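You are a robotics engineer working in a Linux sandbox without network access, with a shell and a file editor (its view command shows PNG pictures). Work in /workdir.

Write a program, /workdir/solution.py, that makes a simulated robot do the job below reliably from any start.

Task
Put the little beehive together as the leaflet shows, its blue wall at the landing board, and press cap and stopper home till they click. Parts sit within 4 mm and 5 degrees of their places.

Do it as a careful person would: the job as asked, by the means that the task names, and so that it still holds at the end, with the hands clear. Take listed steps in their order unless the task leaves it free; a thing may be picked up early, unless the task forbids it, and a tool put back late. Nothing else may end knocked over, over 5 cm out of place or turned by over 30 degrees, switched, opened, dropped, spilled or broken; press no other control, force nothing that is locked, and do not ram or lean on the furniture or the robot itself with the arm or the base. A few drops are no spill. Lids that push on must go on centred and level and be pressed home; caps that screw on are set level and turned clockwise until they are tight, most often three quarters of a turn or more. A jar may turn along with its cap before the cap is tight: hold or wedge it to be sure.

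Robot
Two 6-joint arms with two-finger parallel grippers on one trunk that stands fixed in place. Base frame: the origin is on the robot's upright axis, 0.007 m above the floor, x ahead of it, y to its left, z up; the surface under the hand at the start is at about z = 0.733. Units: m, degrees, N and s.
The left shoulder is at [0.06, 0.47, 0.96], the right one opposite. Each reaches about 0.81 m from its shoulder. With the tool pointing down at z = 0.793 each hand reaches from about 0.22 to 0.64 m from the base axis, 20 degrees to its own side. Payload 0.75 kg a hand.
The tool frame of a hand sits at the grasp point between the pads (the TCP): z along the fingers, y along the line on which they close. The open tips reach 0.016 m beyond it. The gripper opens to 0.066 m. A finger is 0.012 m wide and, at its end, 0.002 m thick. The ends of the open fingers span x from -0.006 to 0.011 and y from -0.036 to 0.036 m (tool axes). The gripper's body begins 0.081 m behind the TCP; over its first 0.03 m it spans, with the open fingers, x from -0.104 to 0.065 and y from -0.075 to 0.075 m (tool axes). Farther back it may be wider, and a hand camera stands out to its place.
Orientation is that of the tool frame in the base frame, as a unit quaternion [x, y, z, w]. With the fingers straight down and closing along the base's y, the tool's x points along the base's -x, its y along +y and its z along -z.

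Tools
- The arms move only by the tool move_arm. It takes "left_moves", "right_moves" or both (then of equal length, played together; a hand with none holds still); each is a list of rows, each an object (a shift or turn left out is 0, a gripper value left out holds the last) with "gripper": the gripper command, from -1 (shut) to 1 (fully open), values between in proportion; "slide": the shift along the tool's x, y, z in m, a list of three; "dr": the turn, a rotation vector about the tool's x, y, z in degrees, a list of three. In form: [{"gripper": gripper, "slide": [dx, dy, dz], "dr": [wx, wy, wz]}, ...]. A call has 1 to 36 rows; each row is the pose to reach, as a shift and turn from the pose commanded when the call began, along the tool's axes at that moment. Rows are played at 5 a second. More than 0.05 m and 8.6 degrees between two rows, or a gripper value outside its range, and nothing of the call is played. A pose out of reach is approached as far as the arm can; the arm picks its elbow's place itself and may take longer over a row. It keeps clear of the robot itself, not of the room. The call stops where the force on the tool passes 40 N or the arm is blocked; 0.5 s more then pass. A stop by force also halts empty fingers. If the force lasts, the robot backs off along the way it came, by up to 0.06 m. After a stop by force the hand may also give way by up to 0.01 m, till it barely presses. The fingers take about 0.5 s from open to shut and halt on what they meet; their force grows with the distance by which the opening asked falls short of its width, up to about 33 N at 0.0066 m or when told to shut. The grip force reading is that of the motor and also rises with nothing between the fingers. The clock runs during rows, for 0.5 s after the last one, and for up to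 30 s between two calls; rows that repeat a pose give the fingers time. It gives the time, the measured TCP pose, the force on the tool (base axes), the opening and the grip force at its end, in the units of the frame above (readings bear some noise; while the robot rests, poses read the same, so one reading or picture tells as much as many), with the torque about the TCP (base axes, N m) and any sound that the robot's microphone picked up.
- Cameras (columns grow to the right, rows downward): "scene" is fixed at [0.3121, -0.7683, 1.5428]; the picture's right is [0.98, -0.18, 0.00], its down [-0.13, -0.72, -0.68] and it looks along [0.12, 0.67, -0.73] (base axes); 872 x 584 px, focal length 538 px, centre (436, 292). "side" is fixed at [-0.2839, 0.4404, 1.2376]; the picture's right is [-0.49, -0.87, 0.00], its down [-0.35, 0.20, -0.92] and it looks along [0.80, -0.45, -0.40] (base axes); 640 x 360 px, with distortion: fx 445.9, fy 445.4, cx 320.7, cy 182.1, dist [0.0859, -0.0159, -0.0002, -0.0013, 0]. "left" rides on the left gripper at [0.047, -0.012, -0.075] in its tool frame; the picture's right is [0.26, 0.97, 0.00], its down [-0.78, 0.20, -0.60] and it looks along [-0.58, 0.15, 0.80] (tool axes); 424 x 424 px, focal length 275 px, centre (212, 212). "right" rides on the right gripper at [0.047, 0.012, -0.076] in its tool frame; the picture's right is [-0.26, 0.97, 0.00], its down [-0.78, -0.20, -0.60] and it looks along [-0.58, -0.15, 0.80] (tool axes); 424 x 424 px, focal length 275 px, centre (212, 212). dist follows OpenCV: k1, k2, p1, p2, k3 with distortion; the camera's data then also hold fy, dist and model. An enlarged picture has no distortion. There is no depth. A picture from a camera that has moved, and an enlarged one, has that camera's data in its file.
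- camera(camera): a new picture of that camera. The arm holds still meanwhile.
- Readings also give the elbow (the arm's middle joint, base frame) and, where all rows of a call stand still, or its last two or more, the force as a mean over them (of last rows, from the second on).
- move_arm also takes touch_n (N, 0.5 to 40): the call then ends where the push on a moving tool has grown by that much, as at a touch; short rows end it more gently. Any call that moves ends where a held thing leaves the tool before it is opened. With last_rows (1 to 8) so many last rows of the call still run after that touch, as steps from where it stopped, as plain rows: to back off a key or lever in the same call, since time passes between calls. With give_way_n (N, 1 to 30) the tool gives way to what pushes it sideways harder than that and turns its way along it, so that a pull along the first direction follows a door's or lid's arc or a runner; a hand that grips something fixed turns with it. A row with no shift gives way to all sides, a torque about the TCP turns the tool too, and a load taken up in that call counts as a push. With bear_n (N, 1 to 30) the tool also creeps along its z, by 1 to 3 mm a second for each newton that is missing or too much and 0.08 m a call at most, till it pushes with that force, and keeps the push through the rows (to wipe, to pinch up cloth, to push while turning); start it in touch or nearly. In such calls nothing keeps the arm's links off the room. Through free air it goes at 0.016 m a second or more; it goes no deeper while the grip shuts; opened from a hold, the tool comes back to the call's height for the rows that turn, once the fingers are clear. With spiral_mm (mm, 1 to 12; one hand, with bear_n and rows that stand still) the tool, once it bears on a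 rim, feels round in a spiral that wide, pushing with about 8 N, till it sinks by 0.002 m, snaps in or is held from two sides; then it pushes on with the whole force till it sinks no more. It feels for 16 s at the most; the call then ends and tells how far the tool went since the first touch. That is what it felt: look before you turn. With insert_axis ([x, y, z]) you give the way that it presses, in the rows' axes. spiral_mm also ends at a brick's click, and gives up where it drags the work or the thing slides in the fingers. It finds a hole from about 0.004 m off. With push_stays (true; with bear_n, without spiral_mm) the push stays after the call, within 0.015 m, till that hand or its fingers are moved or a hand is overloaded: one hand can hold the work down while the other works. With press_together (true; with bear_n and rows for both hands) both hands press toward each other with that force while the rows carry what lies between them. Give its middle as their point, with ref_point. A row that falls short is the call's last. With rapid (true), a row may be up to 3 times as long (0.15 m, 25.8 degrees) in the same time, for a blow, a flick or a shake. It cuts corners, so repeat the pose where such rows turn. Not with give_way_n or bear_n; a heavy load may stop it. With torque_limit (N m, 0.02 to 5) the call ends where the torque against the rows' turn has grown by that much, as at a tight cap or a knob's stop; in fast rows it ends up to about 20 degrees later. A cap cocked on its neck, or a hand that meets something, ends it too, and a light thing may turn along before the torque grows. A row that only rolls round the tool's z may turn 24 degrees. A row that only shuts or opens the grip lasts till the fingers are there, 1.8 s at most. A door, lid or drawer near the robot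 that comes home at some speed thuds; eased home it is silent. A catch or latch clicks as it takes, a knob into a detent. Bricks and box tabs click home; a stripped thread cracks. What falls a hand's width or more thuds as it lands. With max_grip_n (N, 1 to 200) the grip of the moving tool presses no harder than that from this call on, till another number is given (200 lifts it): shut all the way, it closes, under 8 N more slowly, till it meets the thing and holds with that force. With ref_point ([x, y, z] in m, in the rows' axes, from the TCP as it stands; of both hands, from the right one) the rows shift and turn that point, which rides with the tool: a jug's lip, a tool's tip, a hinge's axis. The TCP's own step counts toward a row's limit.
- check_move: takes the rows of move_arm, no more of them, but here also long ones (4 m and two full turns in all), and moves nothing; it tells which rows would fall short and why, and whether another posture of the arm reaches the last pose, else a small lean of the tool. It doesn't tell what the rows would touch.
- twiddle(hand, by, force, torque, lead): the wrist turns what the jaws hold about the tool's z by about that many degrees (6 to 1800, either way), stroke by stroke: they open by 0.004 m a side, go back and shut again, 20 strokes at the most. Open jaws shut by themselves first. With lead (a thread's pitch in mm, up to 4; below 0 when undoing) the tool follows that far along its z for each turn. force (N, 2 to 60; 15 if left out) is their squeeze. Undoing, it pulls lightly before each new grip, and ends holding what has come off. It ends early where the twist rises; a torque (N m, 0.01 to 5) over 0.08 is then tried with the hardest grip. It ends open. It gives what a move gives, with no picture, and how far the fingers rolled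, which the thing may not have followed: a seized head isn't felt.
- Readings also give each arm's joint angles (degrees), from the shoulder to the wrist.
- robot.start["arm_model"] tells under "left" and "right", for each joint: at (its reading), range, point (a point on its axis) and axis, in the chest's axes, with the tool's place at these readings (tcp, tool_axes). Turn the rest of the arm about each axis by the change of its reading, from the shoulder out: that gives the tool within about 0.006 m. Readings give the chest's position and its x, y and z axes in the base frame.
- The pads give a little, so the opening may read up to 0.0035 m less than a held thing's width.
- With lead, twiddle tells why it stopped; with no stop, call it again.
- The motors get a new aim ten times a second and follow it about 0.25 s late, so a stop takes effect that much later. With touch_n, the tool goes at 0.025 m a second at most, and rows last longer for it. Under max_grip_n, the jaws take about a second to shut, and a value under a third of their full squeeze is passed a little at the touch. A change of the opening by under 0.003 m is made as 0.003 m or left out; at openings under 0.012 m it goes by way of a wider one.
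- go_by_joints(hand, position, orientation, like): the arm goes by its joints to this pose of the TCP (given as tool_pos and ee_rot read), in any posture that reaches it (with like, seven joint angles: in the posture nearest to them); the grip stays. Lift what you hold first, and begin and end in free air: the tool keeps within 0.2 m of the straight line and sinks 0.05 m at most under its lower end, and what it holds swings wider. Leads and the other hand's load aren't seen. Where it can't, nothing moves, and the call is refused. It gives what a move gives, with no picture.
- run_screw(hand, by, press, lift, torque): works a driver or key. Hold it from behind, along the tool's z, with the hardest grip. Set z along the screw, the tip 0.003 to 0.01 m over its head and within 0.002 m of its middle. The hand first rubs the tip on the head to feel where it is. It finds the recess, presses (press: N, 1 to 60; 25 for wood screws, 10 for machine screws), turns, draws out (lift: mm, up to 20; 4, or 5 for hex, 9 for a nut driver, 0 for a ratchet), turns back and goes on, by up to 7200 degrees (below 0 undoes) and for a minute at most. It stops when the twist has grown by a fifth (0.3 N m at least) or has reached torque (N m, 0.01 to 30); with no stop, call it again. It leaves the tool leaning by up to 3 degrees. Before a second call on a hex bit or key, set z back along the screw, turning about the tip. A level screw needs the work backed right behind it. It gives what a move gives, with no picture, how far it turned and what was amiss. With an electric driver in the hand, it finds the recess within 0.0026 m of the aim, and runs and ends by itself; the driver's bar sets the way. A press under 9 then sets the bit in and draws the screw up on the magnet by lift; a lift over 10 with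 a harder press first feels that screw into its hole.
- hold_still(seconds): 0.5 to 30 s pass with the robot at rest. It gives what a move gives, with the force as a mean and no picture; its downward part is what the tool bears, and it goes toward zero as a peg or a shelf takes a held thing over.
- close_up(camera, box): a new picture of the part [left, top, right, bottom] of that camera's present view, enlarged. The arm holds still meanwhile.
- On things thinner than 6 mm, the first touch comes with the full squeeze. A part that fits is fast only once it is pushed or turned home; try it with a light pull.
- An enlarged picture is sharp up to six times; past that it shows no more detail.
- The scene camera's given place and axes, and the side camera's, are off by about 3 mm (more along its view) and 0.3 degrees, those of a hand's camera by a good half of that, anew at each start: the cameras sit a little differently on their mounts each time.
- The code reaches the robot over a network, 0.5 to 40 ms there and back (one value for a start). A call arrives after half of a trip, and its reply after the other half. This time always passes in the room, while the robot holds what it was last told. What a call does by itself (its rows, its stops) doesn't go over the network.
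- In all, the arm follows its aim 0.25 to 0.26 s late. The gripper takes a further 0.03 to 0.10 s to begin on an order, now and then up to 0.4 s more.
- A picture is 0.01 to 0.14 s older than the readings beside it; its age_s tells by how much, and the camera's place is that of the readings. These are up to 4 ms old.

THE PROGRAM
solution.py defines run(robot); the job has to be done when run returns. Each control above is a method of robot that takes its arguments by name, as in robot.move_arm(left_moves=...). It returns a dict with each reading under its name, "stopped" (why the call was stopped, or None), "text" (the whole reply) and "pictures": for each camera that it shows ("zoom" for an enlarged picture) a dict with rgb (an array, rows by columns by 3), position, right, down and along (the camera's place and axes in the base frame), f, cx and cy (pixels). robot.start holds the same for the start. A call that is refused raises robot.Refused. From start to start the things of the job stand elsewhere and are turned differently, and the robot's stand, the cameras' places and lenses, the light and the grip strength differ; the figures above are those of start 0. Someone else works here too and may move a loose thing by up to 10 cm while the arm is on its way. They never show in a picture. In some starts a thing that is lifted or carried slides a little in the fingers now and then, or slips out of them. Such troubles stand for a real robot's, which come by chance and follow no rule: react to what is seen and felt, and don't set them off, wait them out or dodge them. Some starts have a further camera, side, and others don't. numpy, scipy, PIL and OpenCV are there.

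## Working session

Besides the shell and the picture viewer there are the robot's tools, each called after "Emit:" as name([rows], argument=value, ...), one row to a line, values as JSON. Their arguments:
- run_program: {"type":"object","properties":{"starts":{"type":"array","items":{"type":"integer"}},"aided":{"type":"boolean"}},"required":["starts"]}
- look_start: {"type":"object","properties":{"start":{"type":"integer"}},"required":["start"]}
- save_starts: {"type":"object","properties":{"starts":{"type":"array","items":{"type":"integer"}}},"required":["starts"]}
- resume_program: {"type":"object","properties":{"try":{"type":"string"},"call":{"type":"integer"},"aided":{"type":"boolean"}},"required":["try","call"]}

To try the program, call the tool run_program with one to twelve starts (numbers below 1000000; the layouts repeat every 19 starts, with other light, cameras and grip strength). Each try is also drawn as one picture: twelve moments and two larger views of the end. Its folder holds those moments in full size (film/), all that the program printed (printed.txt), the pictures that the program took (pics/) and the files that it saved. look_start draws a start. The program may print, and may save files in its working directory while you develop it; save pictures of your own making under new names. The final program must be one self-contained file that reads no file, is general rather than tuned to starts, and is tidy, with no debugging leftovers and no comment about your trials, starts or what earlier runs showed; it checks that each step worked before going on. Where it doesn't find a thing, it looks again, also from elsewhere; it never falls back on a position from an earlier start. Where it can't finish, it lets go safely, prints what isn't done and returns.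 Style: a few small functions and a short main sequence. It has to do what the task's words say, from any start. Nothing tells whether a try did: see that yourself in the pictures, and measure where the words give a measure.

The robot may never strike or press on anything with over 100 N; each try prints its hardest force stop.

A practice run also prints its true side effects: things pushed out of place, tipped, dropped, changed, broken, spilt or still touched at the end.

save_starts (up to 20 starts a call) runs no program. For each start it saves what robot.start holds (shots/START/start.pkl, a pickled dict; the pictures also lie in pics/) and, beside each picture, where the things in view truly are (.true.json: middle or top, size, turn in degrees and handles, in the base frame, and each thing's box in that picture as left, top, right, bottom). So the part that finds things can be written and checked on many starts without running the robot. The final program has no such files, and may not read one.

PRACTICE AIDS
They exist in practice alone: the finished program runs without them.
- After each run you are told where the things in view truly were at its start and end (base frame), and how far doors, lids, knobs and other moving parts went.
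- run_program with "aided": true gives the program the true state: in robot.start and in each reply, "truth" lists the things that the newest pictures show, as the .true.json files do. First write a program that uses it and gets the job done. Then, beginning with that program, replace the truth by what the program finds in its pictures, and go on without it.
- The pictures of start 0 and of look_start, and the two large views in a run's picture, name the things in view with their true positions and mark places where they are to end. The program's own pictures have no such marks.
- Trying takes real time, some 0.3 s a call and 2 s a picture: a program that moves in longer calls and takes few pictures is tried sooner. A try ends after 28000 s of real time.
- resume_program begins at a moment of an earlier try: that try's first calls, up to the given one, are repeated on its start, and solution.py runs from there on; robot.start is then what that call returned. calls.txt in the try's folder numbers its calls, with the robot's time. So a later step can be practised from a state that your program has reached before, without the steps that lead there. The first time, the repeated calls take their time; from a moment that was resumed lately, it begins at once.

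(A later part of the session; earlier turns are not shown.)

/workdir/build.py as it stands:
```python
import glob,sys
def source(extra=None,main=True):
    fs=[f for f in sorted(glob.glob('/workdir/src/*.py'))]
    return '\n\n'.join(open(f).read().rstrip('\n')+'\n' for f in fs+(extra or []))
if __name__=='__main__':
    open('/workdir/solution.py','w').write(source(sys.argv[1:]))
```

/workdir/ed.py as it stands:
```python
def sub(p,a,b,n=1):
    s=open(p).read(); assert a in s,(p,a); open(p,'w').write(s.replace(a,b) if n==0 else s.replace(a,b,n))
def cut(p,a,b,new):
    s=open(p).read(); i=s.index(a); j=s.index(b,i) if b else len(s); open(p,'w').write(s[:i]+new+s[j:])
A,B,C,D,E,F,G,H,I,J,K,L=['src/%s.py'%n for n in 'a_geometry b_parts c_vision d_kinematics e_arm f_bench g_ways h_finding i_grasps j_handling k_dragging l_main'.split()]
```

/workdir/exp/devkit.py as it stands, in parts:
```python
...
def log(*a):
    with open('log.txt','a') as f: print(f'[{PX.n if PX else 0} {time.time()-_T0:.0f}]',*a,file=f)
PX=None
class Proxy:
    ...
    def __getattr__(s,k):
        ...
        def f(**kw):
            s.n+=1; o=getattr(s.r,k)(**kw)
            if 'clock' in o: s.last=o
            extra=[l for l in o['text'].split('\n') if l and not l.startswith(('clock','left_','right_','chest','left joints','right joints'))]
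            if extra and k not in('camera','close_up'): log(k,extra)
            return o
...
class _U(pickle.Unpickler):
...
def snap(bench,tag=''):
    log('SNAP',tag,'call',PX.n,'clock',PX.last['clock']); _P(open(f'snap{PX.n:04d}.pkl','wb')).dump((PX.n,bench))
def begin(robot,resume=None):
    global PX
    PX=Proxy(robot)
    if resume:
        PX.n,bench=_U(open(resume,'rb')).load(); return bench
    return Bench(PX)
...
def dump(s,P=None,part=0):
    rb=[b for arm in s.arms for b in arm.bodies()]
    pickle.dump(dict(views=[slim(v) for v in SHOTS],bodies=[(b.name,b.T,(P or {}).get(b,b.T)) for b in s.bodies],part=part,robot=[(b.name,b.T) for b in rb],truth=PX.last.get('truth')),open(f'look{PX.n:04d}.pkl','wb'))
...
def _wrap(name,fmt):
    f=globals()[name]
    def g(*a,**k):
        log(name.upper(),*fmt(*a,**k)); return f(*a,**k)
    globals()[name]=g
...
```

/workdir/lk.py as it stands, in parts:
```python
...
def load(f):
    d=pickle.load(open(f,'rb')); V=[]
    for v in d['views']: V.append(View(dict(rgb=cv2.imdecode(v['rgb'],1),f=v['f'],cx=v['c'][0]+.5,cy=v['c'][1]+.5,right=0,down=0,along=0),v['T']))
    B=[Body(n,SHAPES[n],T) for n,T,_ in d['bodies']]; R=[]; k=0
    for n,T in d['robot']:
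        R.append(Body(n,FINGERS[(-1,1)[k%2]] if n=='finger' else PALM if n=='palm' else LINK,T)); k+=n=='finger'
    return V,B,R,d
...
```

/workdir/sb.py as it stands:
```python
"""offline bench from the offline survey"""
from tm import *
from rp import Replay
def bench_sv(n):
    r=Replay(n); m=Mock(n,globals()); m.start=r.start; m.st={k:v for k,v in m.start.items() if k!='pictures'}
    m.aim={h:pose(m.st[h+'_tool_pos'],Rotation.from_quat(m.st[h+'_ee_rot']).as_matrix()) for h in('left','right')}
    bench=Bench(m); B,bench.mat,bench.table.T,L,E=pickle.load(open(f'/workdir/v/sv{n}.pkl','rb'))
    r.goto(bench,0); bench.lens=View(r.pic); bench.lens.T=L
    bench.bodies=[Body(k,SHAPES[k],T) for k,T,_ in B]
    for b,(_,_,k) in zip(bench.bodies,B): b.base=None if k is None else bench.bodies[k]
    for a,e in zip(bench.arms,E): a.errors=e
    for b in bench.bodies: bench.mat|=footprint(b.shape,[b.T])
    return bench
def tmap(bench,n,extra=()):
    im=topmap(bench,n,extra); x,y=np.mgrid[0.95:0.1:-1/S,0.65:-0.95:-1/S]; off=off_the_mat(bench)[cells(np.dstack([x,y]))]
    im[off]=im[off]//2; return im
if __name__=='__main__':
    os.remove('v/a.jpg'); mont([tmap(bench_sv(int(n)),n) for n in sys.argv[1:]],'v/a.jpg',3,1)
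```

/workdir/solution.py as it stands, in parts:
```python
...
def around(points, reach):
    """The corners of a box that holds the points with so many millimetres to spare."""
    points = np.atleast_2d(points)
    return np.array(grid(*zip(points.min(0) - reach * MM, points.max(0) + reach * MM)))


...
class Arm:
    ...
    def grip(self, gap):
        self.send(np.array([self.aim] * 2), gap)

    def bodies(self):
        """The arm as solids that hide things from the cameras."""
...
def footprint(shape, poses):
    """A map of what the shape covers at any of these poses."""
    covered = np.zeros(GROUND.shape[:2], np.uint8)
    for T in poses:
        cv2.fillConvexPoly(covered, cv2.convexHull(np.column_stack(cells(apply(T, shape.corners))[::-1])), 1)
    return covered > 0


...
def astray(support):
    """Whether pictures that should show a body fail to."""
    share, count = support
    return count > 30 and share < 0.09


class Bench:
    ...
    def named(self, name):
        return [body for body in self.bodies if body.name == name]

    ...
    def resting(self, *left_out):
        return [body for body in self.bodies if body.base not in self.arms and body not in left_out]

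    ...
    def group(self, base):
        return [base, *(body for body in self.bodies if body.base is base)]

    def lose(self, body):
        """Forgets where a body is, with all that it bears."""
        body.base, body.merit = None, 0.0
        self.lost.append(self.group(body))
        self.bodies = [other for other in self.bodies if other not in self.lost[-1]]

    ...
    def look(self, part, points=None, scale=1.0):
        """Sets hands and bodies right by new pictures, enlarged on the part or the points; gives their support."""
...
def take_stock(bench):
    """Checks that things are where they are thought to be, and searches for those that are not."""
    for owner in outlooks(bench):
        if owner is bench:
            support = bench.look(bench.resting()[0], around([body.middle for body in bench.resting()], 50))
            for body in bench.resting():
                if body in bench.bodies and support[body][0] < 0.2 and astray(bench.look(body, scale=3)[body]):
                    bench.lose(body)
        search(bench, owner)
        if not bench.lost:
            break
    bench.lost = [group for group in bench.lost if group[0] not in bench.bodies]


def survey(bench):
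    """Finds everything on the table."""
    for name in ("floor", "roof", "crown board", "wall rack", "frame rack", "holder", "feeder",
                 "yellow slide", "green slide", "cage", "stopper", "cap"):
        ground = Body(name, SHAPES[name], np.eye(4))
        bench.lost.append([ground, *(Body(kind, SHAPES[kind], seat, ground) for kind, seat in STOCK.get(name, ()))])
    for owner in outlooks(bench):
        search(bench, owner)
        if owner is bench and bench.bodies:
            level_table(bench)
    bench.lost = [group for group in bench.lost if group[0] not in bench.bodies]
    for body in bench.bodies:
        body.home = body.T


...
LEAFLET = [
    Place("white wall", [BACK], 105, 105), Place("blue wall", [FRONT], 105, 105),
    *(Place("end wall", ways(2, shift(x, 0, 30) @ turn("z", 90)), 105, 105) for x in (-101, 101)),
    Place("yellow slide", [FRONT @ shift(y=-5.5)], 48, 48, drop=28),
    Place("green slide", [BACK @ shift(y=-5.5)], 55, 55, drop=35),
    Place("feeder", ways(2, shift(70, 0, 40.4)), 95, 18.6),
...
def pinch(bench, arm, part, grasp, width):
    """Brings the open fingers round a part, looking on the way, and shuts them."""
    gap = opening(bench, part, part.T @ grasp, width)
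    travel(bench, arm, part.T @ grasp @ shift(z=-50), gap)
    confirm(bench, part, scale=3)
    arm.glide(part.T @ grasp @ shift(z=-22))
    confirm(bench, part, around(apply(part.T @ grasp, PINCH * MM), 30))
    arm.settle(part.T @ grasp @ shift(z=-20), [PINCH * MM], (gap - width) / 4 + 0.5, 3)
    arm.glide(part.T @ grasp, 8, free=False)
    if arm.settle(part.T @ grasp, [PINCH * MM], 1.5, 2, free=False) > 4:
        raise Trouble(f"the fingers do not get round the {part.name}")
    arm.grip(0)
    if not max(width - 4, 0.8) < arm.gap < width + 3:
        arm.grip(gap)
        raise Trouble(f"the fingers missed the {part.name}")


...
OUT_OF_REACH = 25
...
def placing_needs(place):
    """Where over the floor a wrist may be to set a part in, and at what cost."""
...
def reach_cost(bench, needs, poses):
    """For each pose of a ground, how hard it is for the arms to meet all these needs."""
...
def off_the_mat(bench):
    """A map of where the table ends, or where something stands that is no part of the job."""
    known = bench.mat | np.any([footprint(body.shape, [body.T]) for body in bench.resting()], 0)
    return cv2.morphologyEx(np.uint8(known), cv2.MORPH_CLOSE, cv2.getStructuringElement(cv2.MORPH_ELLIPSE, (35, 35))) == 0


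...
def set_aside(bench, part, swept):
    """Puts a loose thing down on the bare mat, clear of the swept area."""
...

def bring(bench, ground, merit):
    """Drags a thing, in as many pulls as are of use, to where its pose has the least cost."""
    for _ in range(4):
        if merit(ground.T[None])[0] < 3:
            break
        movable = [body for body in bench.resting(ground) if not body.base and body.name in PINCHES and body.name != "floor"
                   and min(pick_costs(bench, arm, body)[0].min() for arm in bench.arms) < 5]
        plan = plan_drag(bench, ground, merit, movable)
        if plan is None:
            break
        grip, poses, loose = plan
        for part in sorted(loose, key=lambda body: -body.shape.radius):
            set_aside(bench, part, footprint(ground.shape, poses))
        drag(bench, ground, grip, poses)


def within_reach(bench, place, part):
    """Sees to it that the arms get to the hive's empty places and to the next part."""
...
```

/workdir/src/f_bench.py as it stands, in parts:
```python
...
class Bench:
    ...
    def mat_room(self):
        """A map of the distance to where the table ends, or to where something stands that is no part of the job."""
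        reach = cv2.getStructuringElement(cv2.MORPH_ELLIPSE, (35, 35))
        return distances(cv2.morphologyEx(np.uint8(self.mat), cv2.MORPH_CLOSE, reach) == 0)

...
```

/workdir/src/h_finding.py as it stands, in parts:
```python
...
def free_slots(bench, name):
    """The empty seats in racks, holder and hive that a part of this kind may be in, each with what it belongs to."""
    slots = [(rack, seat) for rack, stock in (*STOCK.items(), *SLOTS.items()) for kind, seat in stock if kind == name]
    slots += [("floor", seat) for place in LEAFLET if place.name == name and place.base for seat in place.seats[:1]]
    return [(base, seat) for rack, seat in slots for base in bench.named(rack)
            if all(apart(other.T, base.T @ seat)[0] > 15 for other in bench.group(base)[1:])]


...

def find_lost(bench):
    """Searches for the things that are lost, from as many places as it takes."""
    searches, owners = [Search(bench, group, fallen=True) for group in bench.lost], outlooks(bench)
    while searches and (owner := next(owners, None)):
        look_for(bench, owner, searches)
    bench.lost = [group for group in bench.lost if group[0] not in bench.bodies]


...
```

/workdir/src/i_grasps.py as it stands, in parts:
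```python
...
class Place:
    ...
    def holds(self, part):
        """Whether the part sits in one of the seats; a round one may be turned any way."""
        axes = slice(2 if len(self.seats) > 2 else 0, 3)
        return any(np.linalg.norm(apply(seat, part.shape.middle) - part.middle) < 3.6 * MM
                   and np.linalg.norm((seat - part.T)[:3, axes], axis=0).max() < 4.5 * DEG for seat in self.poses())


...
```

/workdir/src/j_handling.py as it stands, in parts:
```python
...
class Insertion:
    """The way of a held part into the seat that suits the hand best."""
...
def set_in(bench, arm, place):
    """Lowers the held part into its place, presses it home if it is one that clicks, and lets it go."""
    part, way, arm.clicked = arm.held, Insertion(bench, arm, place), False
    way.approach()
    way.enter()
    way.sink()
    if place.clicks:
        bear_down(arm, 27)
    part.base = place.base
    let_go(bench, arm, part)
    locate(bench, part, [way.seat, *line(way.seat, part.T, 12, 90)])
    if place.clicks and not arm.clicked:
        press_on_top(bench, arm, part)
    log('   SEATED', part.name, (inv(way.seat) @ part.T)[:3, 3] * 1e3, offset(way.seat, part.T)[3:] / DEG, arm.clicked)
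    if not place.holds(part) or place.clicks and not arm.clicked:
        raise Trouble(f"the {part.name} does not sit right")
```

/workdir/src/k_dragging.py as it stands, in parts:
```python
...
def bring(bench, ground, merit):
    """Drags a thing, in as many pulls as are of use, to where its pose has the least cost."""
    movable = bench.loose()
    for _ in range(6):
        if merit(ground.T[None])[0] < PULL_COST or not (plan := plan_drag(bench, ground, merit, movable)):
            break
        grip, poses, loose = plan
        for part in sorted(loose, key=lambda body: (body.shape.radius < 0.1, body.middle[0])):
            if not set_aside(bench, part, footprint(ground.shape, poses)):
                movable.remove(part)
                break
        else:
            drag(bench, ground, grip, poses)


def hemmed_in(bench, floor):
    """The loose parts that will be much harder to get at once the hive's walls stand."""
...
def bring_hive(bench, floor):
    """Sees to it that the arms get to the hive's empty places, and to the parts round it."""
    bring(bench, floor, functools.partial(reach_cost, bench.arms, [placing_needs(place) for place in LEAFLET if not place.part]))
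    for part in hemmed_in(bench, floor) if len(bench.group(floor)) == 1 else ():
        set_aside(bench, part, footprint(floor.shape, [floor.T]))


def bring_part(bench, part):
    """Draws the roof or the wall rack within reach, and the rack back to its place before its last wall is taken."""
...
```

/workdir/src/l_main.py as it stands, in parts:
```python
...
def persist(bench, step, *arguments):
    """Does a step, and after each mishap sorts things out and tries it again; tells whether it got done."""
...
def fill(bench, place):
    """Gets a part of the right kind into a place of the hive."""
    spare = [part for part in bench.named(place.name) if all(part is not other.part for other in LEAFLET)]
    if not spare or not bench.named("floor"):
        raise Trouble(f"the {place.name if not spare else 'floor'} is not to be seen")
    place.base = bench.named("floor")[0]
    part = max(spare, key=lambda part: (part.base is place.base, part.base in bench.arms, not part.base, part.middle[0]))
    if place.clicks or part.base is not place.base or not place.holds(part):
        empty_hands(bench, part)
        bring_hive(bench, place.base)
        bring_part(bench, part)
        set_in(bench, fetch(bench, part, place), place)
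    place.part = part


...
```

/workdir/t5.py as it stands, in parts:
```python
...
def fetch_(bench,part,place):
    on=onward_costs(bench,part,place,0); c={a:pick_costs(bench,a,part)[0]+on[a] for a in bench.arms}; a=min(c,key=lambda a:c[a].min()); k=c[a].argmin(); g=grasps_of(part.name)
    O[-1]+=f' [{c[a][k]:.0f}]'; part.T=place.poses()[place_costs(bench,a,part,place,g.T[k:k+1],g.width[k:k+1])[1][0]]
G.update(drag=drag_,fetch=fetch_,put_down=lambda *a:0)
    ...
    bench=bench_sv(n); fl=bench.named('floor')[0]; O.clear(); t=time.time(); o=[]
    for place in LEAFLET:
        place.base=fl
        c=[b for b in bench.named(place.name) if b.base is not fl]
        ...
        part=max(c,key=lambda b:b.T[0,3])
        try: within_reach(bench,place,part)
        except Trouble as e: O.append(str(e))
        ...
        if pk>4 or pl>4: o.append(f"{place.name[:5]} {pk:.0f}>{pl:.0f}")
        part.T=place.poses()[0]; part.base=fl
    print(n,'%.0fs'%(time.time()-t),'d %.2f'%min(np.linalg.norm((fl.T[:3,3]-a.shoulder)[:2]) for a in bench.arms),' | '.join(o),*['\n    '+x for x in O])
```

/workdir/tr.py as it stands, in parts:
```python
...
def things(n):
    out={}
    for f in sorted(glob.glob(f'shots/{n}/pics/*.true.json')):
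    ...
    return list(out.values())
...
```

```bash
cd /workdir && python3 - <<'E'
from ed import *
sub(H,'''    """Finds everything on the table."""
''','''    """Finds everything on the table."""
    bench.bodies, bench.lost = [], []
''')
sub(H,"for other in bench.group(base)[1:])]","for other in bench.named(name))]")
cut(H,'    support = bench.look(bench.resting()[0]','    find_lost(bench)\n\n\ndef survey','''    things = bench.resting()
    support = bench.look(things[0], around([body.middle for body in things], 50)) if things else {}
    for body in things:
        in_sight = body in bench.bodies and all(body is not place.part for place in LEAFLET)
        if in_sight and support[body][0] < 0.2 and astray(bench.look(body, scale=3)[body]):
            bench.lose(body)
''')
sub(J,"    part, way, arm.clicked = arm.held, Insertion(bench, arm, place), False\n","    part, way = arm.held, Insertion(bench, arm, place)\n")
sub(L,"    if place.clicks or part.base is not place.base or not place.holds(part):","    if not place.holds(part) or place.clicks and not any(arm.clicked for arm in bench.arms):")
sub(L,"    place.part = part\n","""    place.part, part.base = part, place.base
    for arm in bench.arms:
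        arm.clicked = False
""")
sub(L,"        arm.grip(0)\n","""        arm.grip(0)
        if arm.clicked:
            part.base = bench.named("floor")[0]
""")
K2='exp/devkit.py'
sub(K2,".dump((PX.n,bench))",".dump((PX.n,bench,[(p.base,p.part) for p in LEAFLET]))")
sub(K2,"PX.n,bench=_U(open(resume,'rb')).load(); return bench","""PX.n,bench,L=_U(open(resume,'rb')).load()
        for p,l in zip(LEAFLET,L): p.base,p.part=l
        return bench""")
open('exp/go.py','w').write('''RES=None
_run,_Bench,_fill,_survey=run,Bench,fill,survey
_wrap('set_aside',lambda b,p,s:(p.name,)); _wrap('recover',lambda b:()); _wrap('press_on_top',lambda b,a,p:(p.name,))
_print=print
def print(*a): log('PRINT',*a); _print(str(a[0])[:90])
def fill(bench,place):
    if place.part: return
    snap(bench,f'FILL {LEAFLET.index(place)} {place.name}'); _fill(bench,place)
def run(robot):
    bench=begin(robot,RES)
    try:
        if RES or persist(bench,survey):
            for place in LEAFLET:
                if not persist(bench,fill,place): break
        persist(bench,stand_back); snap(bench,'END')
        print('missing %s'%[p.name for p in LEAFLET if not p.part][:3])
    except Exception: log('CRASH',traceback.format_exc()); snap(bench,'crash'); raise
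''')
sub('sb.py',"off_the_mat(bench)","(bench.mat_room()<0)")
sub('t5.py',"try: within_reach(bench,place,part)","try: bring_hive(bench,fl); bring_part(bench,part)")
sub('t5.py',"part.base=fl\n","part.base=fl; place.part=part\n")
sub('t5.py',"    for place in LEAFLET:\n","    for place in LEAFLET: place.part=None\n    for place in LEAFLET:\n")
sub('t5.py',"O[-1]+=f' [{c","O or O.append(''); O[-1]+=f' [{part.name[:4]} {c")
sub(K,"def bring(bench, ground, merit):","def bring(bench, ground, merit, enough=PULL_COST):")
sub(K,"[0] < PULL_COST or","[0] < enough or")
cut(K,"    bring(bench, floor, functools","        set_aside(bench, part, footprint(floor","""    needs, bare = [placing_needs(place) for place in LEAFLET if not place.part], len(bench.group(floor)) == 1
    bring(bench, floor, lambda poses: 1.5 * reach_cost(bench.arms, needs, poses), 0 if bare else 1.5 * OUT_OF_REACH)
    for part in hemmed_in(bench, floor) if bare else ():
""")
open('mock2.py','w').write('''"""mock run from an offline survey: python3 mock2.py N"""
import sys,os,pickle,numpy as np
import sb
from mock import Mock
n=int(sys.argv[1]); src=sb.bench_sv(n)
G={'__name__':'sol'}; exec(compile(open('solution.py').read(),'solution.py','exec'),G)
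r=src.robot; d=f'/tmp/mock{n}'; os.makedirs(d,exist_ok=True); os.chdir(d); os.system('rm -f *')
G['fit']=lambda v,b,*a,**k:{x:(0.5,200) for x in b}
def survey(bench):
    bench.bodies=[G['Body'](b.name,G['SHAPES'][b.name],b.T) for b in src.bodies]; bench.mat=src.mat; bench.table.T=src.table.T
    for b,s in zip(bench.bodies,src.bodies): b.base=s.base and bench.bodies[src.bodies.index(s.base)]
G['survey']=survey
_p=G['pinch']
def p(b,arm,part,g,w): r.width[arm.side]=(w-0.7)/1e3; return _p(b,arm,part,g,w)
G['pinch']=p
_b=G['bear_down']
def bd(arm,limit): _b(arm,limit); arm.clicked=limit>30
G['bear_down']=bd
G['run'](r)
''')
E
python3 build.py exp/devkit.py exp/go.py && export OMP_NUM_THREADS=1 && (timeout 560 python3 mock2.py 5 2>&1 | tail -12 & timeout 560 python3 mock2.py 0 2>&1 | tail -12; wait); tail -n 2 /tmp/mock[05]/log.txt
```

```text
Traceback (most recent call last):
  File "/workdir/mock2.py", line 19, in <module>
    G['run'](r)
    ~~~~~~~~^^^
  File "solution.py", line 2124, in run
    except Exception: log('CRASH',traceback.format_exc()); snap(bench,'crash'); raise
                      ~~~^^^^^^^^^^^^^^^^^^^^^^^^^^^^^^^^
  File "solution.py", line 2007, in log
    with open('log.txt','a') as f: print(f'[{PX.n if PX else 0} {time.time()-_T0:.0f}]',*a,file=f)
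                                   ~~~~~^^^^^^^^^^^^^^^^^^^^^^^^^^^^^^^^^^^^^^^^^^^^^^^^^^^^^^^^^^
TypeError: print() got an unexpected keyword argument 'file'

Traceback (most recent call last):
  File "/workdir/mock2.py", line 19, in <module>
    G['run'](r)
    ~~~~~~~~^^^
  File "solution.py", line 2124, in run
    except Exception: log('CRASH',traceback.format_exc()); snap(bench,'crash'); raise
                      ~~~^^^^^^^^^^^^^^^^^^^^^^^^^^^^^^^^
  File "solution.py", line 2007, in log
    with open('log.txt','a') as f: print(f'[{PX.n if PX else 0} {time.time()-_T0:.0f}]',*a,file=f)
                                   ~~~~~^^^^^^^^^^^^^^^^^^^^^^^^^^^^^^^^^^^^^^^^^^^^^^^^^^^^^^^^^^
TypeError: print() got an unexpected keyword argument 'file'
==> /tmp/mock0/log.txt <==

==> /tmp/mock5/log.txt <==
```

```bash
cd /workdir && sed -i "s/as f: print(f'\[/as f: __import__('builtins').print(f'[/" exp/devkit.py; python3 build.py exp/devkit.py exp/go.py && export OMP_NUM_THREADS=1 && (timeout 560 python3 mock2.py 5 2>&1 | tail -12 & timeout 560 python3 mock2.py 0 2>&1 | tail -12; wait); tail -n 2 /tmp/mock[05]/log.txt
```

```text
missing []
missing []
==> /tmp/mock0/log.txt <==
[1247 44] SNAP END call 1247 clock 833.4000000000019
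[1247 44] PRINT missing []

==> /tmp/mock5/log.txt <==
[1275 58] SNAP END call 1275 clock 848.2999999999998
[1275 58] PRINT missing []
```

Emit:
run_program(starts=[107,100])

```text
start 107: the program crashed; ended at 579 s after 673 calls; force stops 1, the hardest at 40 N; side effects: none; picture: runs/025_start107/film.png
truly, at the start (base frame, m): hive floor middle [0.474, -0.154, 0.799], turned -85.0 degrees; blue front wall middle [0.526, 0.146, 0.79], turned -74.0 degrees; white back wall middle [0.574, 0.16, 0.79], turned -74.0 degrees; end wall middle [0.482, 0.133, 0.79], turned -74.0 degrees; end wall middle [0.442, 0.122, 0.79], turned -74.0 degrees; yellow entrance slide middle [0.447, -0.345, 0.735], turned -59.0 degrees; green vent slide middle [0.33, -0.078, 0.735], turned -67.0 degrees; comb frame middle [0.313, 0.242, 0.78], turned -103.0 degrees; comb frame middle [0.303, 0.199, 0.78], turned -103.0 degrees; comb frame middle [0.293, 0.156, 0.78], turned -103.0 degrees; comb frame middle [0.283, 0.113, 0.78], turned -103.0 degrees; black feeder middle [0.272, 0.067, 0.78], turned -103.0 degrees; sugar slab middle [0.262, 0.022, 0.776], turned -103.0 degrees; crown board middle [0.237, -0.432, 0.743], turned -93.0 degrees; queen cage middle [0.276, -0.283, 0.767], turned 40.0 degrees; hive roof middle [0.496, -0.546, 0.766], turned 12.0 degrees
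truly, at the end (base frame, m): hive floor middle [0.419, -0.245, 0.799], turned -78.0 degrees; blue front wall middle [0.37, -0.255, 0.814], turned -78.0 degrees; white back wall middle [0.493, -0.229, 0.814], turned 102.0 degrees; end wall middle [0.411, -0.144, 0.814], turned -168.0 degrees; end wall middle [0.453, -0.341, 0.814], turned 12.0 degrees; yellow entrance slide middle [0.523, -0.705, 0.735], turned -74.0 degrees; green vent slide middle [0.324, -0.081, 0.735], turned -74.0 degrees; comb frame middle [0.313, 0.242, 0.78], turned -103.0 degrees; comb frame middle [0.303, 0.199, 0.78], turned -103.0 degrees; comb frame middle [0.293, 0.156, 0.78], turned -103.0 degrees; comb frame middle [0.283, 0.113, 0.78], turned -103.0 degrees; black feeder middle [0.272, 0.067, 0.78], turned -103.0 degrees; sugar slab middle [0.262, 0.022, 0.776], turned -103.0 degrees; crown board middle [0.237, -0.432, 0.743], turned -93.0 degrees; queen cage middle [0.276, -0.283, 0.767], turned 40.0 degrees; hive roof middle [0.465, -0.604, 0.766], turned 11.0 degrees
ll precision error: Initial simplex is flat (facet 1 is coplanar with the interior point)

While executing:  | qhull i Qt
Options selected for Qhull 2020.2.r 2020/08/31:
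  run-id 1771883363  incidence  Qtriangulate  _pre-merge  _zero-centrum
  _max-width 3.6e+107  Error-roundoff 4.1e+92  _one-merge 2.9e+93
  _near-inside 1.4e+94  Visible-distance 8.2e+92  U-max-coplanar 8.2e+92
  Width-outside 1.6e+93  _wide-facet 4.9e+93  _maxoutside 3.3e+93

The input to qhull appears to be less than 3 dimensional, or a
computation has overflowed.

Qhull could not construct a clearly convex simplex from points:
- p4(v4): -6.5e+106 -1.1e+106 6.5e+106
- p2(v3): -1.7e+107 -3e+106 1.7e+107
- p7(v2): 6.4e+106 1.1e+106 -6.4e+106
- p0(v1): -3e+107 -5.2e+106 2.9e+107

The center point is coplanar with a facet, or a vertex is coplanar
with a neighboring facet.  The maximum round off error for
computing distances is 4.1e+92.  The center point, facets and distances
to the center point are as follows:

center point -1.167e+107 -2.042e+106 1.16e+107

facet p2 p7 p0 distance=    0
facet p4 p7 p0 distance=    0
facet p4 p2 p0 distance=    0
facet p4 p2 p7 distance=    0

These points either have a maximum or minimum x-coordinate, or
they maximize the determinant for k coordinates.  Trial points
are first selected from points that maximize a coordinate.

The min and max coordinates for each dimension are:
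  0:  -2.965e+107  6.392e+106  difference= 3.604e+107
  1:  -5.19e+106  1.119e+106  difference= 6.309e+106
  2:  -6.353e+106  2.947e+107  difference= 3.582e+107

If the input should be full dimensional, you have several options that
may determine an initial simplex:
  - use 'QJ'  to joggle the input and make it full dimensional
  - use 'QbB' to scale the points to the unit cube
  - use 'QR0' to randomly rotate the input for different maximum points
  - use 'Qs'  to search all points for the initial simplex
  - use 'En'  to specify a maximum roundoff error less than 4.1e+92.
  - trace execution with 'T3' to see the determinant for each point.

If the input is lower dimensional:
  - use 'QJ' to joggle the input and make it full dimensional
  - use 'Qbk:0Bk:0' to delete coordinate k from the input.  You should
    pick the coordinate with the least range.  The hull will have the
    correct topology.
  - determine the flat containing the points, rotate the points
    into a coordinate plane, and delete the other coordinates.
  - add one or more points to make the input full dimensional.

start 100: the program ran to its end; ended at 325 s after 356 calls; force stops 0; side effects: none; picture: runs/025_start100/film.png
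truly, at the start (base frame, m): hive floor middle [0.608, -0.164, 0.815], turned -77.0 degrees; blue front wall middle [0.667, 0.112, 0.806], turned -118.0 degrees; white back wall middle [0.711, 0.088, 0.806], turned -118.0 degrees; end wall middle [0.626, 0.133, 0.806], turned -118.0 degrees; end wall middle [0.589, 0.153, 0.806], turned -118.0 degrees; yellow entrance slide middle [0.421, -0.314, 0.756], turned -129.0 degrees; green vent slide middle [0.331, -0.127, 0.766], turned 62.0 degrees; comb frame middle [0.458, 0.269, 0.796], turned -102.0 degrees; comb frame middle [0.449, 0.225, 0.796], turned -102.0 degrees; comb frame middle [0.44, 0.182, 0.796], turned -102.0 degrees; comb frame middle [0.431, 0.139, 0.796], turned -102.0 degrees; black feeder middle [0.474, 0.354, 0.79], turned -136.0 degrees; sugar slab middle [0.412, 0.048, 0.792], turned -102.0 degrees; crown board middle [0.358, -0.556, 0.759], turned -94.0 degrees; queen cage middle [0.437, -0.175, 0.783], turned 110.0 degrees; hive roof middle [0.577, -0.522, 0.782], turned -110.0 degrees
truly, at the end (base frame, m): hive floor middle [0.486, -0.232, 0.815], turned -93.0 degrees; blue front wall middle [0.705, 0.095, 0.806], turned -110.0 degrees; white back wall middle [0.752, 0.077, 0.806], turned -110.0 degrees; end wall middle [0.655, 0.113, 0.806], turned -110.0 degrees; end wall middle [0.609, 0.129, 0.806], turned -110.0 degrees; yellow entrance slide middle [0.346, -0.389, 0.756], turned -69.0 degrees; green vent slide middle [0.331, -0.127, 0.766], turned 62.0 degrees; comb frame middle [0.458, 0.269, 0.796], turned -102.0 degrees; comb frame middle [0.449, 0.225, 0.796], turned -102.0 degrees; comb frame middle [0.44, 0.182, 0.796], turned -102.0 degrees; comb frame middle [0.43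, 0.14, 0.796], turned -102.0 degrees; black feeder middle [0.474, 0.354, 0.79], turned -136.0 degrees; sugar slab middle [0.412, 0.048, 0.792], turned -102.0 degrees; crown board middle [0.358, -0.556, 0.759], turned -94.0 degrees; queen cage middle [0.457, -0.405, 0.783], turned 35.0 degrees; hive roof middle [0.577, -0.522, 0.782], turned -110.0 degrees
the fingers missed the end wall
the fingers missed the end wall
the fingers missed the end wall
the fingers missed the end wall
the white wall is out of reach
the white wall is out of reach
the white wall is out of reach
missing ['white wall', 'blue wall', 'end wall']
```

```bash
cd /workdir && cat lg; cat > lq <<'E'
#!/bin/bash
# lq RUN [from [to]]: short log
awk -v a=${2:-0} -v b=${3:-99999} '{n=substr($1,2)+0} n>=a&&n<=b' runs/$1/log.txt | grep -v "\] settle\|\] find\|\] glance\|SEIZE\|  down \| press \|\] look .* 0\.[2-9][0-9]/" | sed 's/ at \[.*//; s/  */ /g; s/ call [0-9]* clock.*//; s/ cpu.*//' | cut -c1-${W:-150}
E
chmod +x lq; ./lq 025_start107 1 | head -120
```

```text
#!/bin/bash
cat /workdir/runs/$1/log.txt | tr -s ' ' | sed 's/\[ /[/g; s/ \]/]/g; s/np.float64//g'
[85 93] SNAP FILL 0 white wall
[85 96] drag plan floor cost 19.6 merit 12.7 from 24.4 [-37.1 -96.6 -0.9] 7 ['yellow slide']
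[85 96] SET_ASIDE yellow slide
[88 101] PINCH right yellow slide
[119 128] PINCH right floor
[132 140] pulled [ 7.9 5.5 -3.3] gap 27.799999999999997 lead 13.000000000000002 short (8+3j)
[138 146] pulled [ 7.5 5. -3.3] gap 27.799999999999997 lead 9.050776739186103 short (7-0j)
[149 154] DRAGGED [-18.7 7.2 0.2 0. 0. 7.5]
[149 156] SET_ASIDE stopper
[150 159] PINCH right stopper
[177 185] PINCH left white wall
[198 206] PINCH right white wall
[215 224] SET_IN right white wall
[233 241] mouth [ 0.4 -1.2 96.5 0. 0. -0. ] -8.425574679063033 [0. 0.]
[244 250] SEATED white wall [ 0.7 1.5 -0.5] [-0.2 0.7 0. ] False
[244 250] SNAP FILL 1 blue wall
[247 255] PINCH left blue wall
[268 274] PINCH right blue wall
[284 290] SET_IN right blue wall
[299 308] mouth [-0.3 0.2 95.6 -0.1 -0.4 0. ] -9.000293816109917 [0. 0.]
[310 317] SEATED blue wall [-0.6 0.3 0.1] [-0.2 -0.1 0.1] False
[310 317] SNAP FILL 2 end wall
[313 323] PINCH left end wall
[334 343] PINCH right end wall
[350 361] SET_IN right end wall
[372 378] mouth [ 1.6 4.2 105.5 0. -0.2 0.1] 0.6490124155747878 [0. 0.]
[387 389] mouth [-0.5 -0.6 96.2 0.1 -0.1 0. ] -8.672982212972542 [-1. -1.5]
[398 399] SEATED end wall [0.1 0.6 0.3] [-0.3 -0.2 0.2] False
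[398 399] SNAP FILL 3 end wall
[401 403] PINCH left end wall
[421 422] PINCH right end wall
[437 439] SET_IN right end wall
[456 457] mouth [ 1.7 0.6 103.7 -0.2 -0.3 -0.2] -0.9779397645332182 [0. 0.]
[469 465] mouth [ 0.1 0.3 97.2 -0.2 -0. -0. ] -7.716714569909541 [-1. -0.3]
[480 475] SEATED end wall [ 0.3 -0.2 0.3] [-0.5 -0.1 -0.1] False
[480 475] SNAP FILL 4 yellow slide
[482 476] look yellow slide 0.12/181 moved [-0.8 0.8 0.9 -0.1 -1.2 1.3] 2 views all 0.20
[482 476] PINCH right yellow slide
[494 485] move_arm ['stops so far: 1, the hardest at 40 N', 'stopped in row 1 (right hand): the force on the tool passed its limit at 40 N (the readin
[494 485] PRINT stopped in row 1 (right hand): the force on the tool passed its limit at 40 N (the readings are from after the stop); the commanded po
[494 485] RECOVER
[495 489] move_arm ['stops so far: 1, the hardest at 40 N']
[501 493] look roof 0.01/588 moved [ 0.6 2. -0.3 0. 0. -0.1] 2 views all 0.30
[503 494] look yellow slide 0.07/270 moved [-1.4 1.5 0.1 -0.2 -0.7 1.9] 2 views all 0.23
[512 503] move_arm ['stops so far: 1, the hardest at 40 N']
[520 511] move_arm ['stops so far: 1, the hardest at 40 N']
[526 517] move_arm ['stops so far: 1, the hardest at 40 N']
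[531 522] move_arm ['stops so far: 1, the hardest at 40 N']
[532 524] move_arm ['stops so far: 1, the hardest at 40 N']
[537 528] move_arm ['stops so far: 1, the hardest at 40 N']
[541 534] move_arm ['stops so far: 1, the hardest at 40 N']
[544 539] move_arm ['stops so far: 1, the hardest at 40 N']
[544 539] SNAP FILL 4 yellow slide
[544 539] PRINT the yellow slide is not to be seen
[544 539] RECOVER
[557 550] move_arm ['stops so far: 1, the hardest at 40 N']
[563 555] move_arm ['stops so far: 1, the hardest at 40 N']
[572 562] move_arm ['stops so far: 1, the hardest at 40 N']
[578 568] move_arm ['stops so far: 1, the hardest at 40 N']
[579 569] move_arm ['stops so far: 1, the hardest at 40 N']
[584 574] move_arm ['stops so far: 1, the hardest at 40 N']
[587 580] move_arm ['stops so far: 1, the hardest at 40 N']
[590 586] move_arm ['stops so far: 1, the hardest at 40 N']
[590 586] SNAP FILL 4 yellow slide
[590 586] PRINT the yellow slide is not to be seen
[590 586] RECOVER
[603 597] move_arm ['stops so far: 1, the hardest at 40 N']
[608 601] move_arm ['stops so far: 1, the hardest at 40 N']
[617 608] move_arm ['stops so far: 1, the hardest at 40 N']
[622 614] move_arm ['stops so far: 1, the hardest at 40 N']
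[623 615] move_arm ['stops so far: 1, the hardest at 40 N']
[626 620] move_arm ['stops so far: 1, the hardest at 40 N']
[630 626] move_arm ['stops so far: 1, the hardest at 40 N']
[634 632] move_arm ['stops so far: 1, the hardest at 40 N']
[634 632] SNAP FILL 4 yellow slide
[634 632] PRINT the yellow slide is not to be seen
[634 632] RECOVER
[647 642] move_arm ['stops so far: 1, the hardest at 40 N']
[654 647] move_arm ['stops so far: 1, the hardest at 40 N']
[659 652] move_arm ['stops so far: 1, the hardest at 40 N']
[661 656] move_arm ['stops so far: 1, the hardest at 40 N']
[662 658] move_arm ['stops so far: 1, the hardest at 40 N']
[664 661] move_arm ['stops so far: 1, the hardest at 40 N']
[666 665] move_arm ['stops so far: 1, the hardest at 40 N']
[668 669] move_arm ['stops so far: 1, the hardest at 40 N']
[668 669] SNAP FILL 4 yellow slide
[668 669] PRINT the yellow slide is not to be seen
[668 669] RECOVER
[673 672] CRASH Traceback (most recent call last):
[673 672] SNAP crash
```

```bash
cd /workdir && ./lq 025_start100 1 | head -120
```

```text
[91 79] SNAP FILL 0 white wall
[91 82] drag plan floor cost 34.7 merit 21.1 from 229.0 [-115.1 -75.5 -20.8] 16 ['yellow slide', 'cage', 'cap']
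[91 82] SET_ASIDE yellow slide
[94 88] PINCH right yellow slide
[123 112] SET_ASIDE cage
[125 114] PINCH right cage
[154 138] SET_ASIDE cap
[156 139] PINCH right cap
[184 159] PINCH right floor
[198 170] pulled [11.9 2.6 -1.6] gap 27.799999999999997 lead 13.000000000000002 short (4+9j)
[204 177] pulled [ 9.3 3.5 -3.4] gap 27.799999999999997 lead 11.56772710733304 short (3+6j)
[210 183] pulled [ 6.4 7.6 -3.9] gap 27.799999999999997 lead 10.63557975833565 short (3+3j)
[216 189] pulled [ 5.9 6.7 -4.8] gap 27.799999999999997 lead 7.511336251999004 short (1-1j)
[227 196] DRAGGED [-6.1 4.8 0.2 0. 0. 4.2]
[227 203] drag plan wall rack cost 11.3 merit 6.3 from 55.7 [ 14.3 149.5 -52.6] 14 []
[228 208] PINCH left end wall
[243 218] PRINT the fingers missed the end wall
[243 218] RECOVER
[250 224] SNAP FILL 0 white wall
[250 231] drag plan wall rack cost 11.2 merit 6.4 from 56.2 [ 15.1 118.7 -55.9] 13 []
[250 231] PINCH left end wall
[261 242] PRINT the fingers missed the end wall
[261 242] RECOVER
[268 249] SNAP FILL 0 white wall
[268 256] drag plan wall rack cost 11.0 merit 6.5 from 57.9 [ -2.4 87.5 -50.5] 11 []
[268 256] PINCH left end wall
[284 273] PRINT the fingers missed the end wall
[284 273] RECOVER
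[294 281] look wall rack 0.01/367 moved [-0.2 1.1 0.3 0. 0. 1.3] 3 views all 0.22
[318 312] SNAP FILL 0 white wall
[318 318] drag plan wall rack cost 15.5 merit 9.0 from 157.6 [-24.9 118.8 -67.7] 15 []
[318 318] PINCH left end wall
[328 328] look end wall 0.15/280 moved [ 0.4 -0.2 -0. -1.2 -3.3 0.4] 3 views all 0.18
[332 334] PRINT the fingers missed the end wall
[332 334] RECOVER
[347 345] SNAP FILL 0 white wall
[348 357] PRINT the white wall is out of reach
[348 357] RECOVER
[351 359] SNAP FILL 0 white wall
[352 370] PRINT the white wall is out of reach
[352 370] RECOVER
[355 372] SNAP FILL 0 white wall
[356 383] PRINT the white wall is out of reach
[356 383] SNAP END
[356 383] PRINT missing ['white wall', 'blue wall', 'end wall']
```

```bash
cd /workdir && sed -i "s/'left joints','right joints'))/'stops so far'))/" exp/devkit.py; ./lg 025_start100 | awk '{n=substr($1,2)+0} n>=228&&n<=294' | cut -c1-190; cat lk.py | head -20
```

```text
[228 208] PINCH left end wall at [0. 0. 90.] z [0. 0.4 -0.9] y [0. 0.9 0.4] 10 q [-32.4 42.6 67.9 2.2 45.5 85.]
[234 212] look end wall 0.52/578 moved [0. 0.2 0.2 0.1 0. 0.] left [1.2 -0.9 -0.4 -0.1 0. -0.] right [-0. 0.6 0.2 0.1 -0.2 0.1] 5 views all 0.46 cpu 0.6
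[238 214] look end wall 0.49/524 moved [0. 0.1 0.2 0.2 -0.1 0.1] 3 views all 0.47 cpu 0.3
[238 214] settle left 0 calls miss 0.15 [-0. 0.4 -1. 0.4 -0.2 0.2]
[241 216] settle left 2 calls miss 0.44 [-0.4 -0.4 0.3 -0.3 -0.3 0.1]
[243 218] PRINT the fingers missed the end wall
[243 218] RECOVER
[250 224] look floor 0.40/1061 moved [0.2 0.2 -0.1 0. 0. -0.] 4 views all 0.42 cpu 0.6
[250 224] SNAP FILL 0 white wall call 250 clock 181.6
[250 231] drag plan wall rack cost 11.2 merit 6.4 from 56.2 [15.1 118.7 -55.9] 13 []
[250 231] PINCH left end wall at [20. 0. 90.] z [0. 0.4 -0.9] y [0. -0.9 -0.4] 10 q [-34. 42.6 67.5 3.4 46.2 -97.4]
[254 238] look end wall 0.50/502 moved [0.8 0.2 0.2 -0.1 -0. 0.1] left [0.2 -1.3 0.4 0. 0. 0.1] 3 views all 0.48 cpu 0.3
[258 239] look end wall 0.53/541 moved [-0.3 0. 0. 0. 0.1 0.] 3 views all 0.51 cpu 0.3
[258 239] settle left 0 calls miss 0.18 [0.6 1. -0.3 0.2 -0.3 -0.1]
[259 240] settle left 0 calls miss 0.89 [0.1 1. 0.8 0.1 0. 0.3]
[261 242] PRINT the fingers missed the end wall
[261 242] RECOVER
[268 249] look floor 0.39/1061 moved [0.2 0.2 -0. 0. 0. 0.] 4 views all 0.42 cpu 0.6
[268 249] SNAP FILL 0 white wall call 268 clock 208.2
[268 256] drag plan wall rack cost 11.0 merit 6.5 from 57.9 [-2.4 87.5 -50.5] 11 []
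[268 256] PINCH left end wall at [42. 0. 55.] z [0. 0.4 -0.9] y [0. 0.9 0.4] 10 q [-36.9 46.1 67.8 5.3 42.5 78.4]
[273 263] look end wall 0.44/489 moved [-0.3 -0.2 -0.3 1.3 2.6 -0.2] 4 views all 0.43 cpu 0.5
[278 266] look end wall 0.25/455 moved [-0.4 -1.5 0.4 1.3 3.6 0.9] left [0.2 0.5 0.1 -0. -0. -0.] 4 views all 0.21 cpu 0.4
[279 267] settle left 1 calls miss 1.04 [7.5 0.1 0.2 0.3 -0.1 0.6]
[282 271] settle left 2 calls miss 1.75 [1.6 0.7 1.9 -0.2 -0.3 0.3]
[284 273] PRINT the fingers missed the end wall
[284 273] RECOVER
[291 279] look floor 0.39/1057 moved [-0. -0. -0. 0. 0. -0.] 4 views all 0.37 cpu 0.6
[294 281] look wall rack 0.01/367 moved [-0.2 1.1 0.3 0. 0. 1.3] 3 views all 0.22 cpu 0.6
"""python3 lk.py RUNDIR [call numbers...] : overlays of looks"""
from dev import *
import os
def load(f):
    d=pickle.load(open(f,'rb')); V=[]
    for v in d['views']: V.append(View(dict(rgb=cv2.imdecode(v['rgb'],1),f=v['f'],cx=v['c'][0]+.5,cy=v['c'][1]+.5,right=0,down=0,along=0),v['T']))
    B=[Body(n,SHAPES[n],T) for n,T,_ in d['bodies']]; R=[]; k=0
    for n,T in d['robot']:
        R.append(Body(n,FINGERS[(-1,1)[k%2]] if n=='finger' else PALM if n=='palm' else LINK,T)); k+=n=='finger'
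    return V,B,R,d
if __name__=='__main__':
    ims=[]
    for a in sys.argv[2:]:
        n,_,which=a.partition(':')
        V,B,R,d=load(f'{glob.glob("runs/"+sys.argv[1])[0]}/look{int(n):04d}.pkl')
        for k,v in enumerate(V):
            if which and str(k) not in which: continue
            im=overlay(v,B,R,spacing=4)
            if im.shape[1]>500: im=cv2.resize(im[:,144:728],(424,424),interpolation=cv2.INTER_AREA)
            ims.append(im)
```

View /workdir/runs/025_start107/film.png

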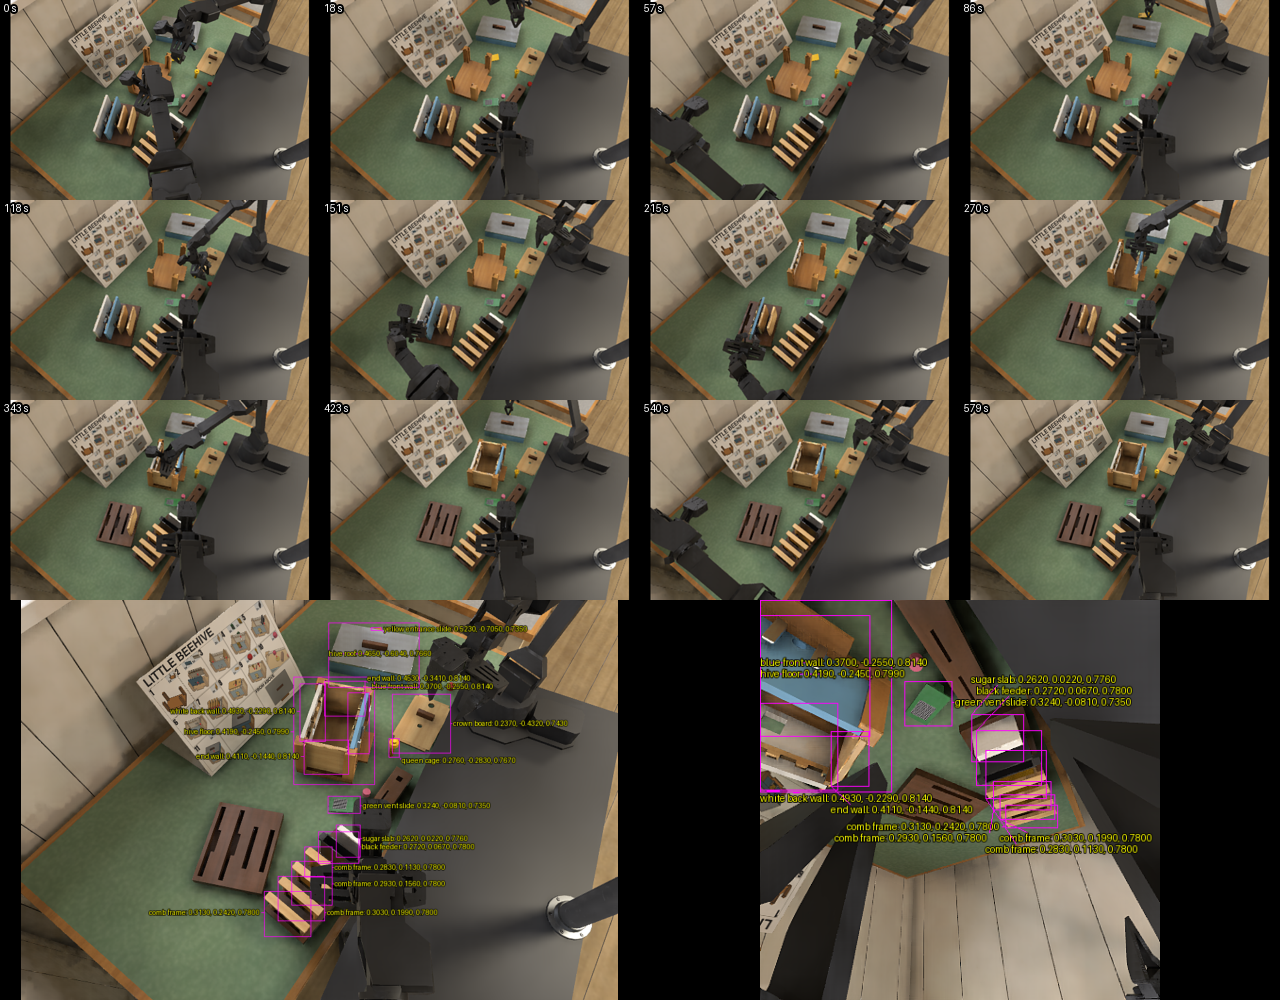

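```bash
cd /workdir && ./lg 025_start107 | awk '{n=substr($1,2)+0} n>=481&&n<=503' | cut -c1-170; ./lg 025_start107 | grep "find" | tail -32 | head -9; python3 lk.py 025_start107 482 487:01 503 2>&1 | tail -1
```

```text
[482 476] look yellow slide 0.12/181 moved [-0.8 0.8 0.9 -0.1 -1.2 1.3] 2 views all 0.20 cpu 0.3
[482 476] PINCH right yellow slide at [0. -5.5 68.] z [-0. -1. -0.3] y [-1. 0. 0.] 44.0 q [-30. 42.5 84.7 1.7 49.9 -48.]
[487 481] look yellow slide 0.32/516 moved [0.6 -0.6 -0.2 -0.2 0.9 -1.3] 4 views all 0.22 cpu 0.4
[492 483] look yellow slide 0.30/481 moved [0.1 -0.5 -0.4 -0. 0.1 -0.2] 4 views all 0.22 cpu 0.4
[494 485] move_arm ['stops so far: 1, the hardest at 40 N', 'stopped in row 1 (right hand): the force on the tool passed its limit at 40 N (the readings are from after th
[494 485] PRINT stopped in row 1 (right hand): the force on the tool passed its limit at 40 N (the readings are from after the stop); the commanded pose is now the measur
[494 485] RECOVER
[495 489] move_arm ['stops so far: 1, the hardest at 40 N']
[499 491] look floor 0.35/740 moved [0.2 -0.2 0. 0. 0. -0.] 4 views all 0.38 cpu 0.6
[501 493] look roof 0.01/588 moved [0.6 2. -0.3 0. 0. -0.1] 2 views all 0.30 cpu 0.4
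[503 494] look yellow slide 0.07/270 moved [-1.4 1.5 0.1 -0.2 -0.7 1.9] 2 views all 0.23 cpu 0.2
[505 497] find roof scene False 0.42 [469.2 -608.1 771.5] 11 tilt 0 cpu 1.2
[511 502] find yellow slide scene False 0.04 [523.7 -903.8 745.1] -95 tilt 87 cpu 1.3
[515 507] find roof right True 0.43 [469.4 -608. 771.6] 11 tilt 0 cpu 1.9
[519 510] find yellow slide right False 0.08 [351.7 -260.2 806.4] -77 tilt 5 cpu 1.2
[525 515] find yellow slide right False 0.07 [351.6 -260.3 805.1] -79 tilt 4 cpu 1.3
[530 520] find yellow slide right False 0.05 [246.6 -68.6 782.8] -98 tilt 3 cpu 1.5
[536 527] find yellow slide left False 0.05 [246.6 -68.6 782.8] -98 tilt 3 cpu 1.5
[540 532] find yellow slide left False 0.11 [215.5 289.7 739.4] 171 tilt 77 cpu 1.6
[543 537] find yellow slide left False 0.07 [215.4 288.1 737.7] 171 tilt 89 cpu 1.4
```

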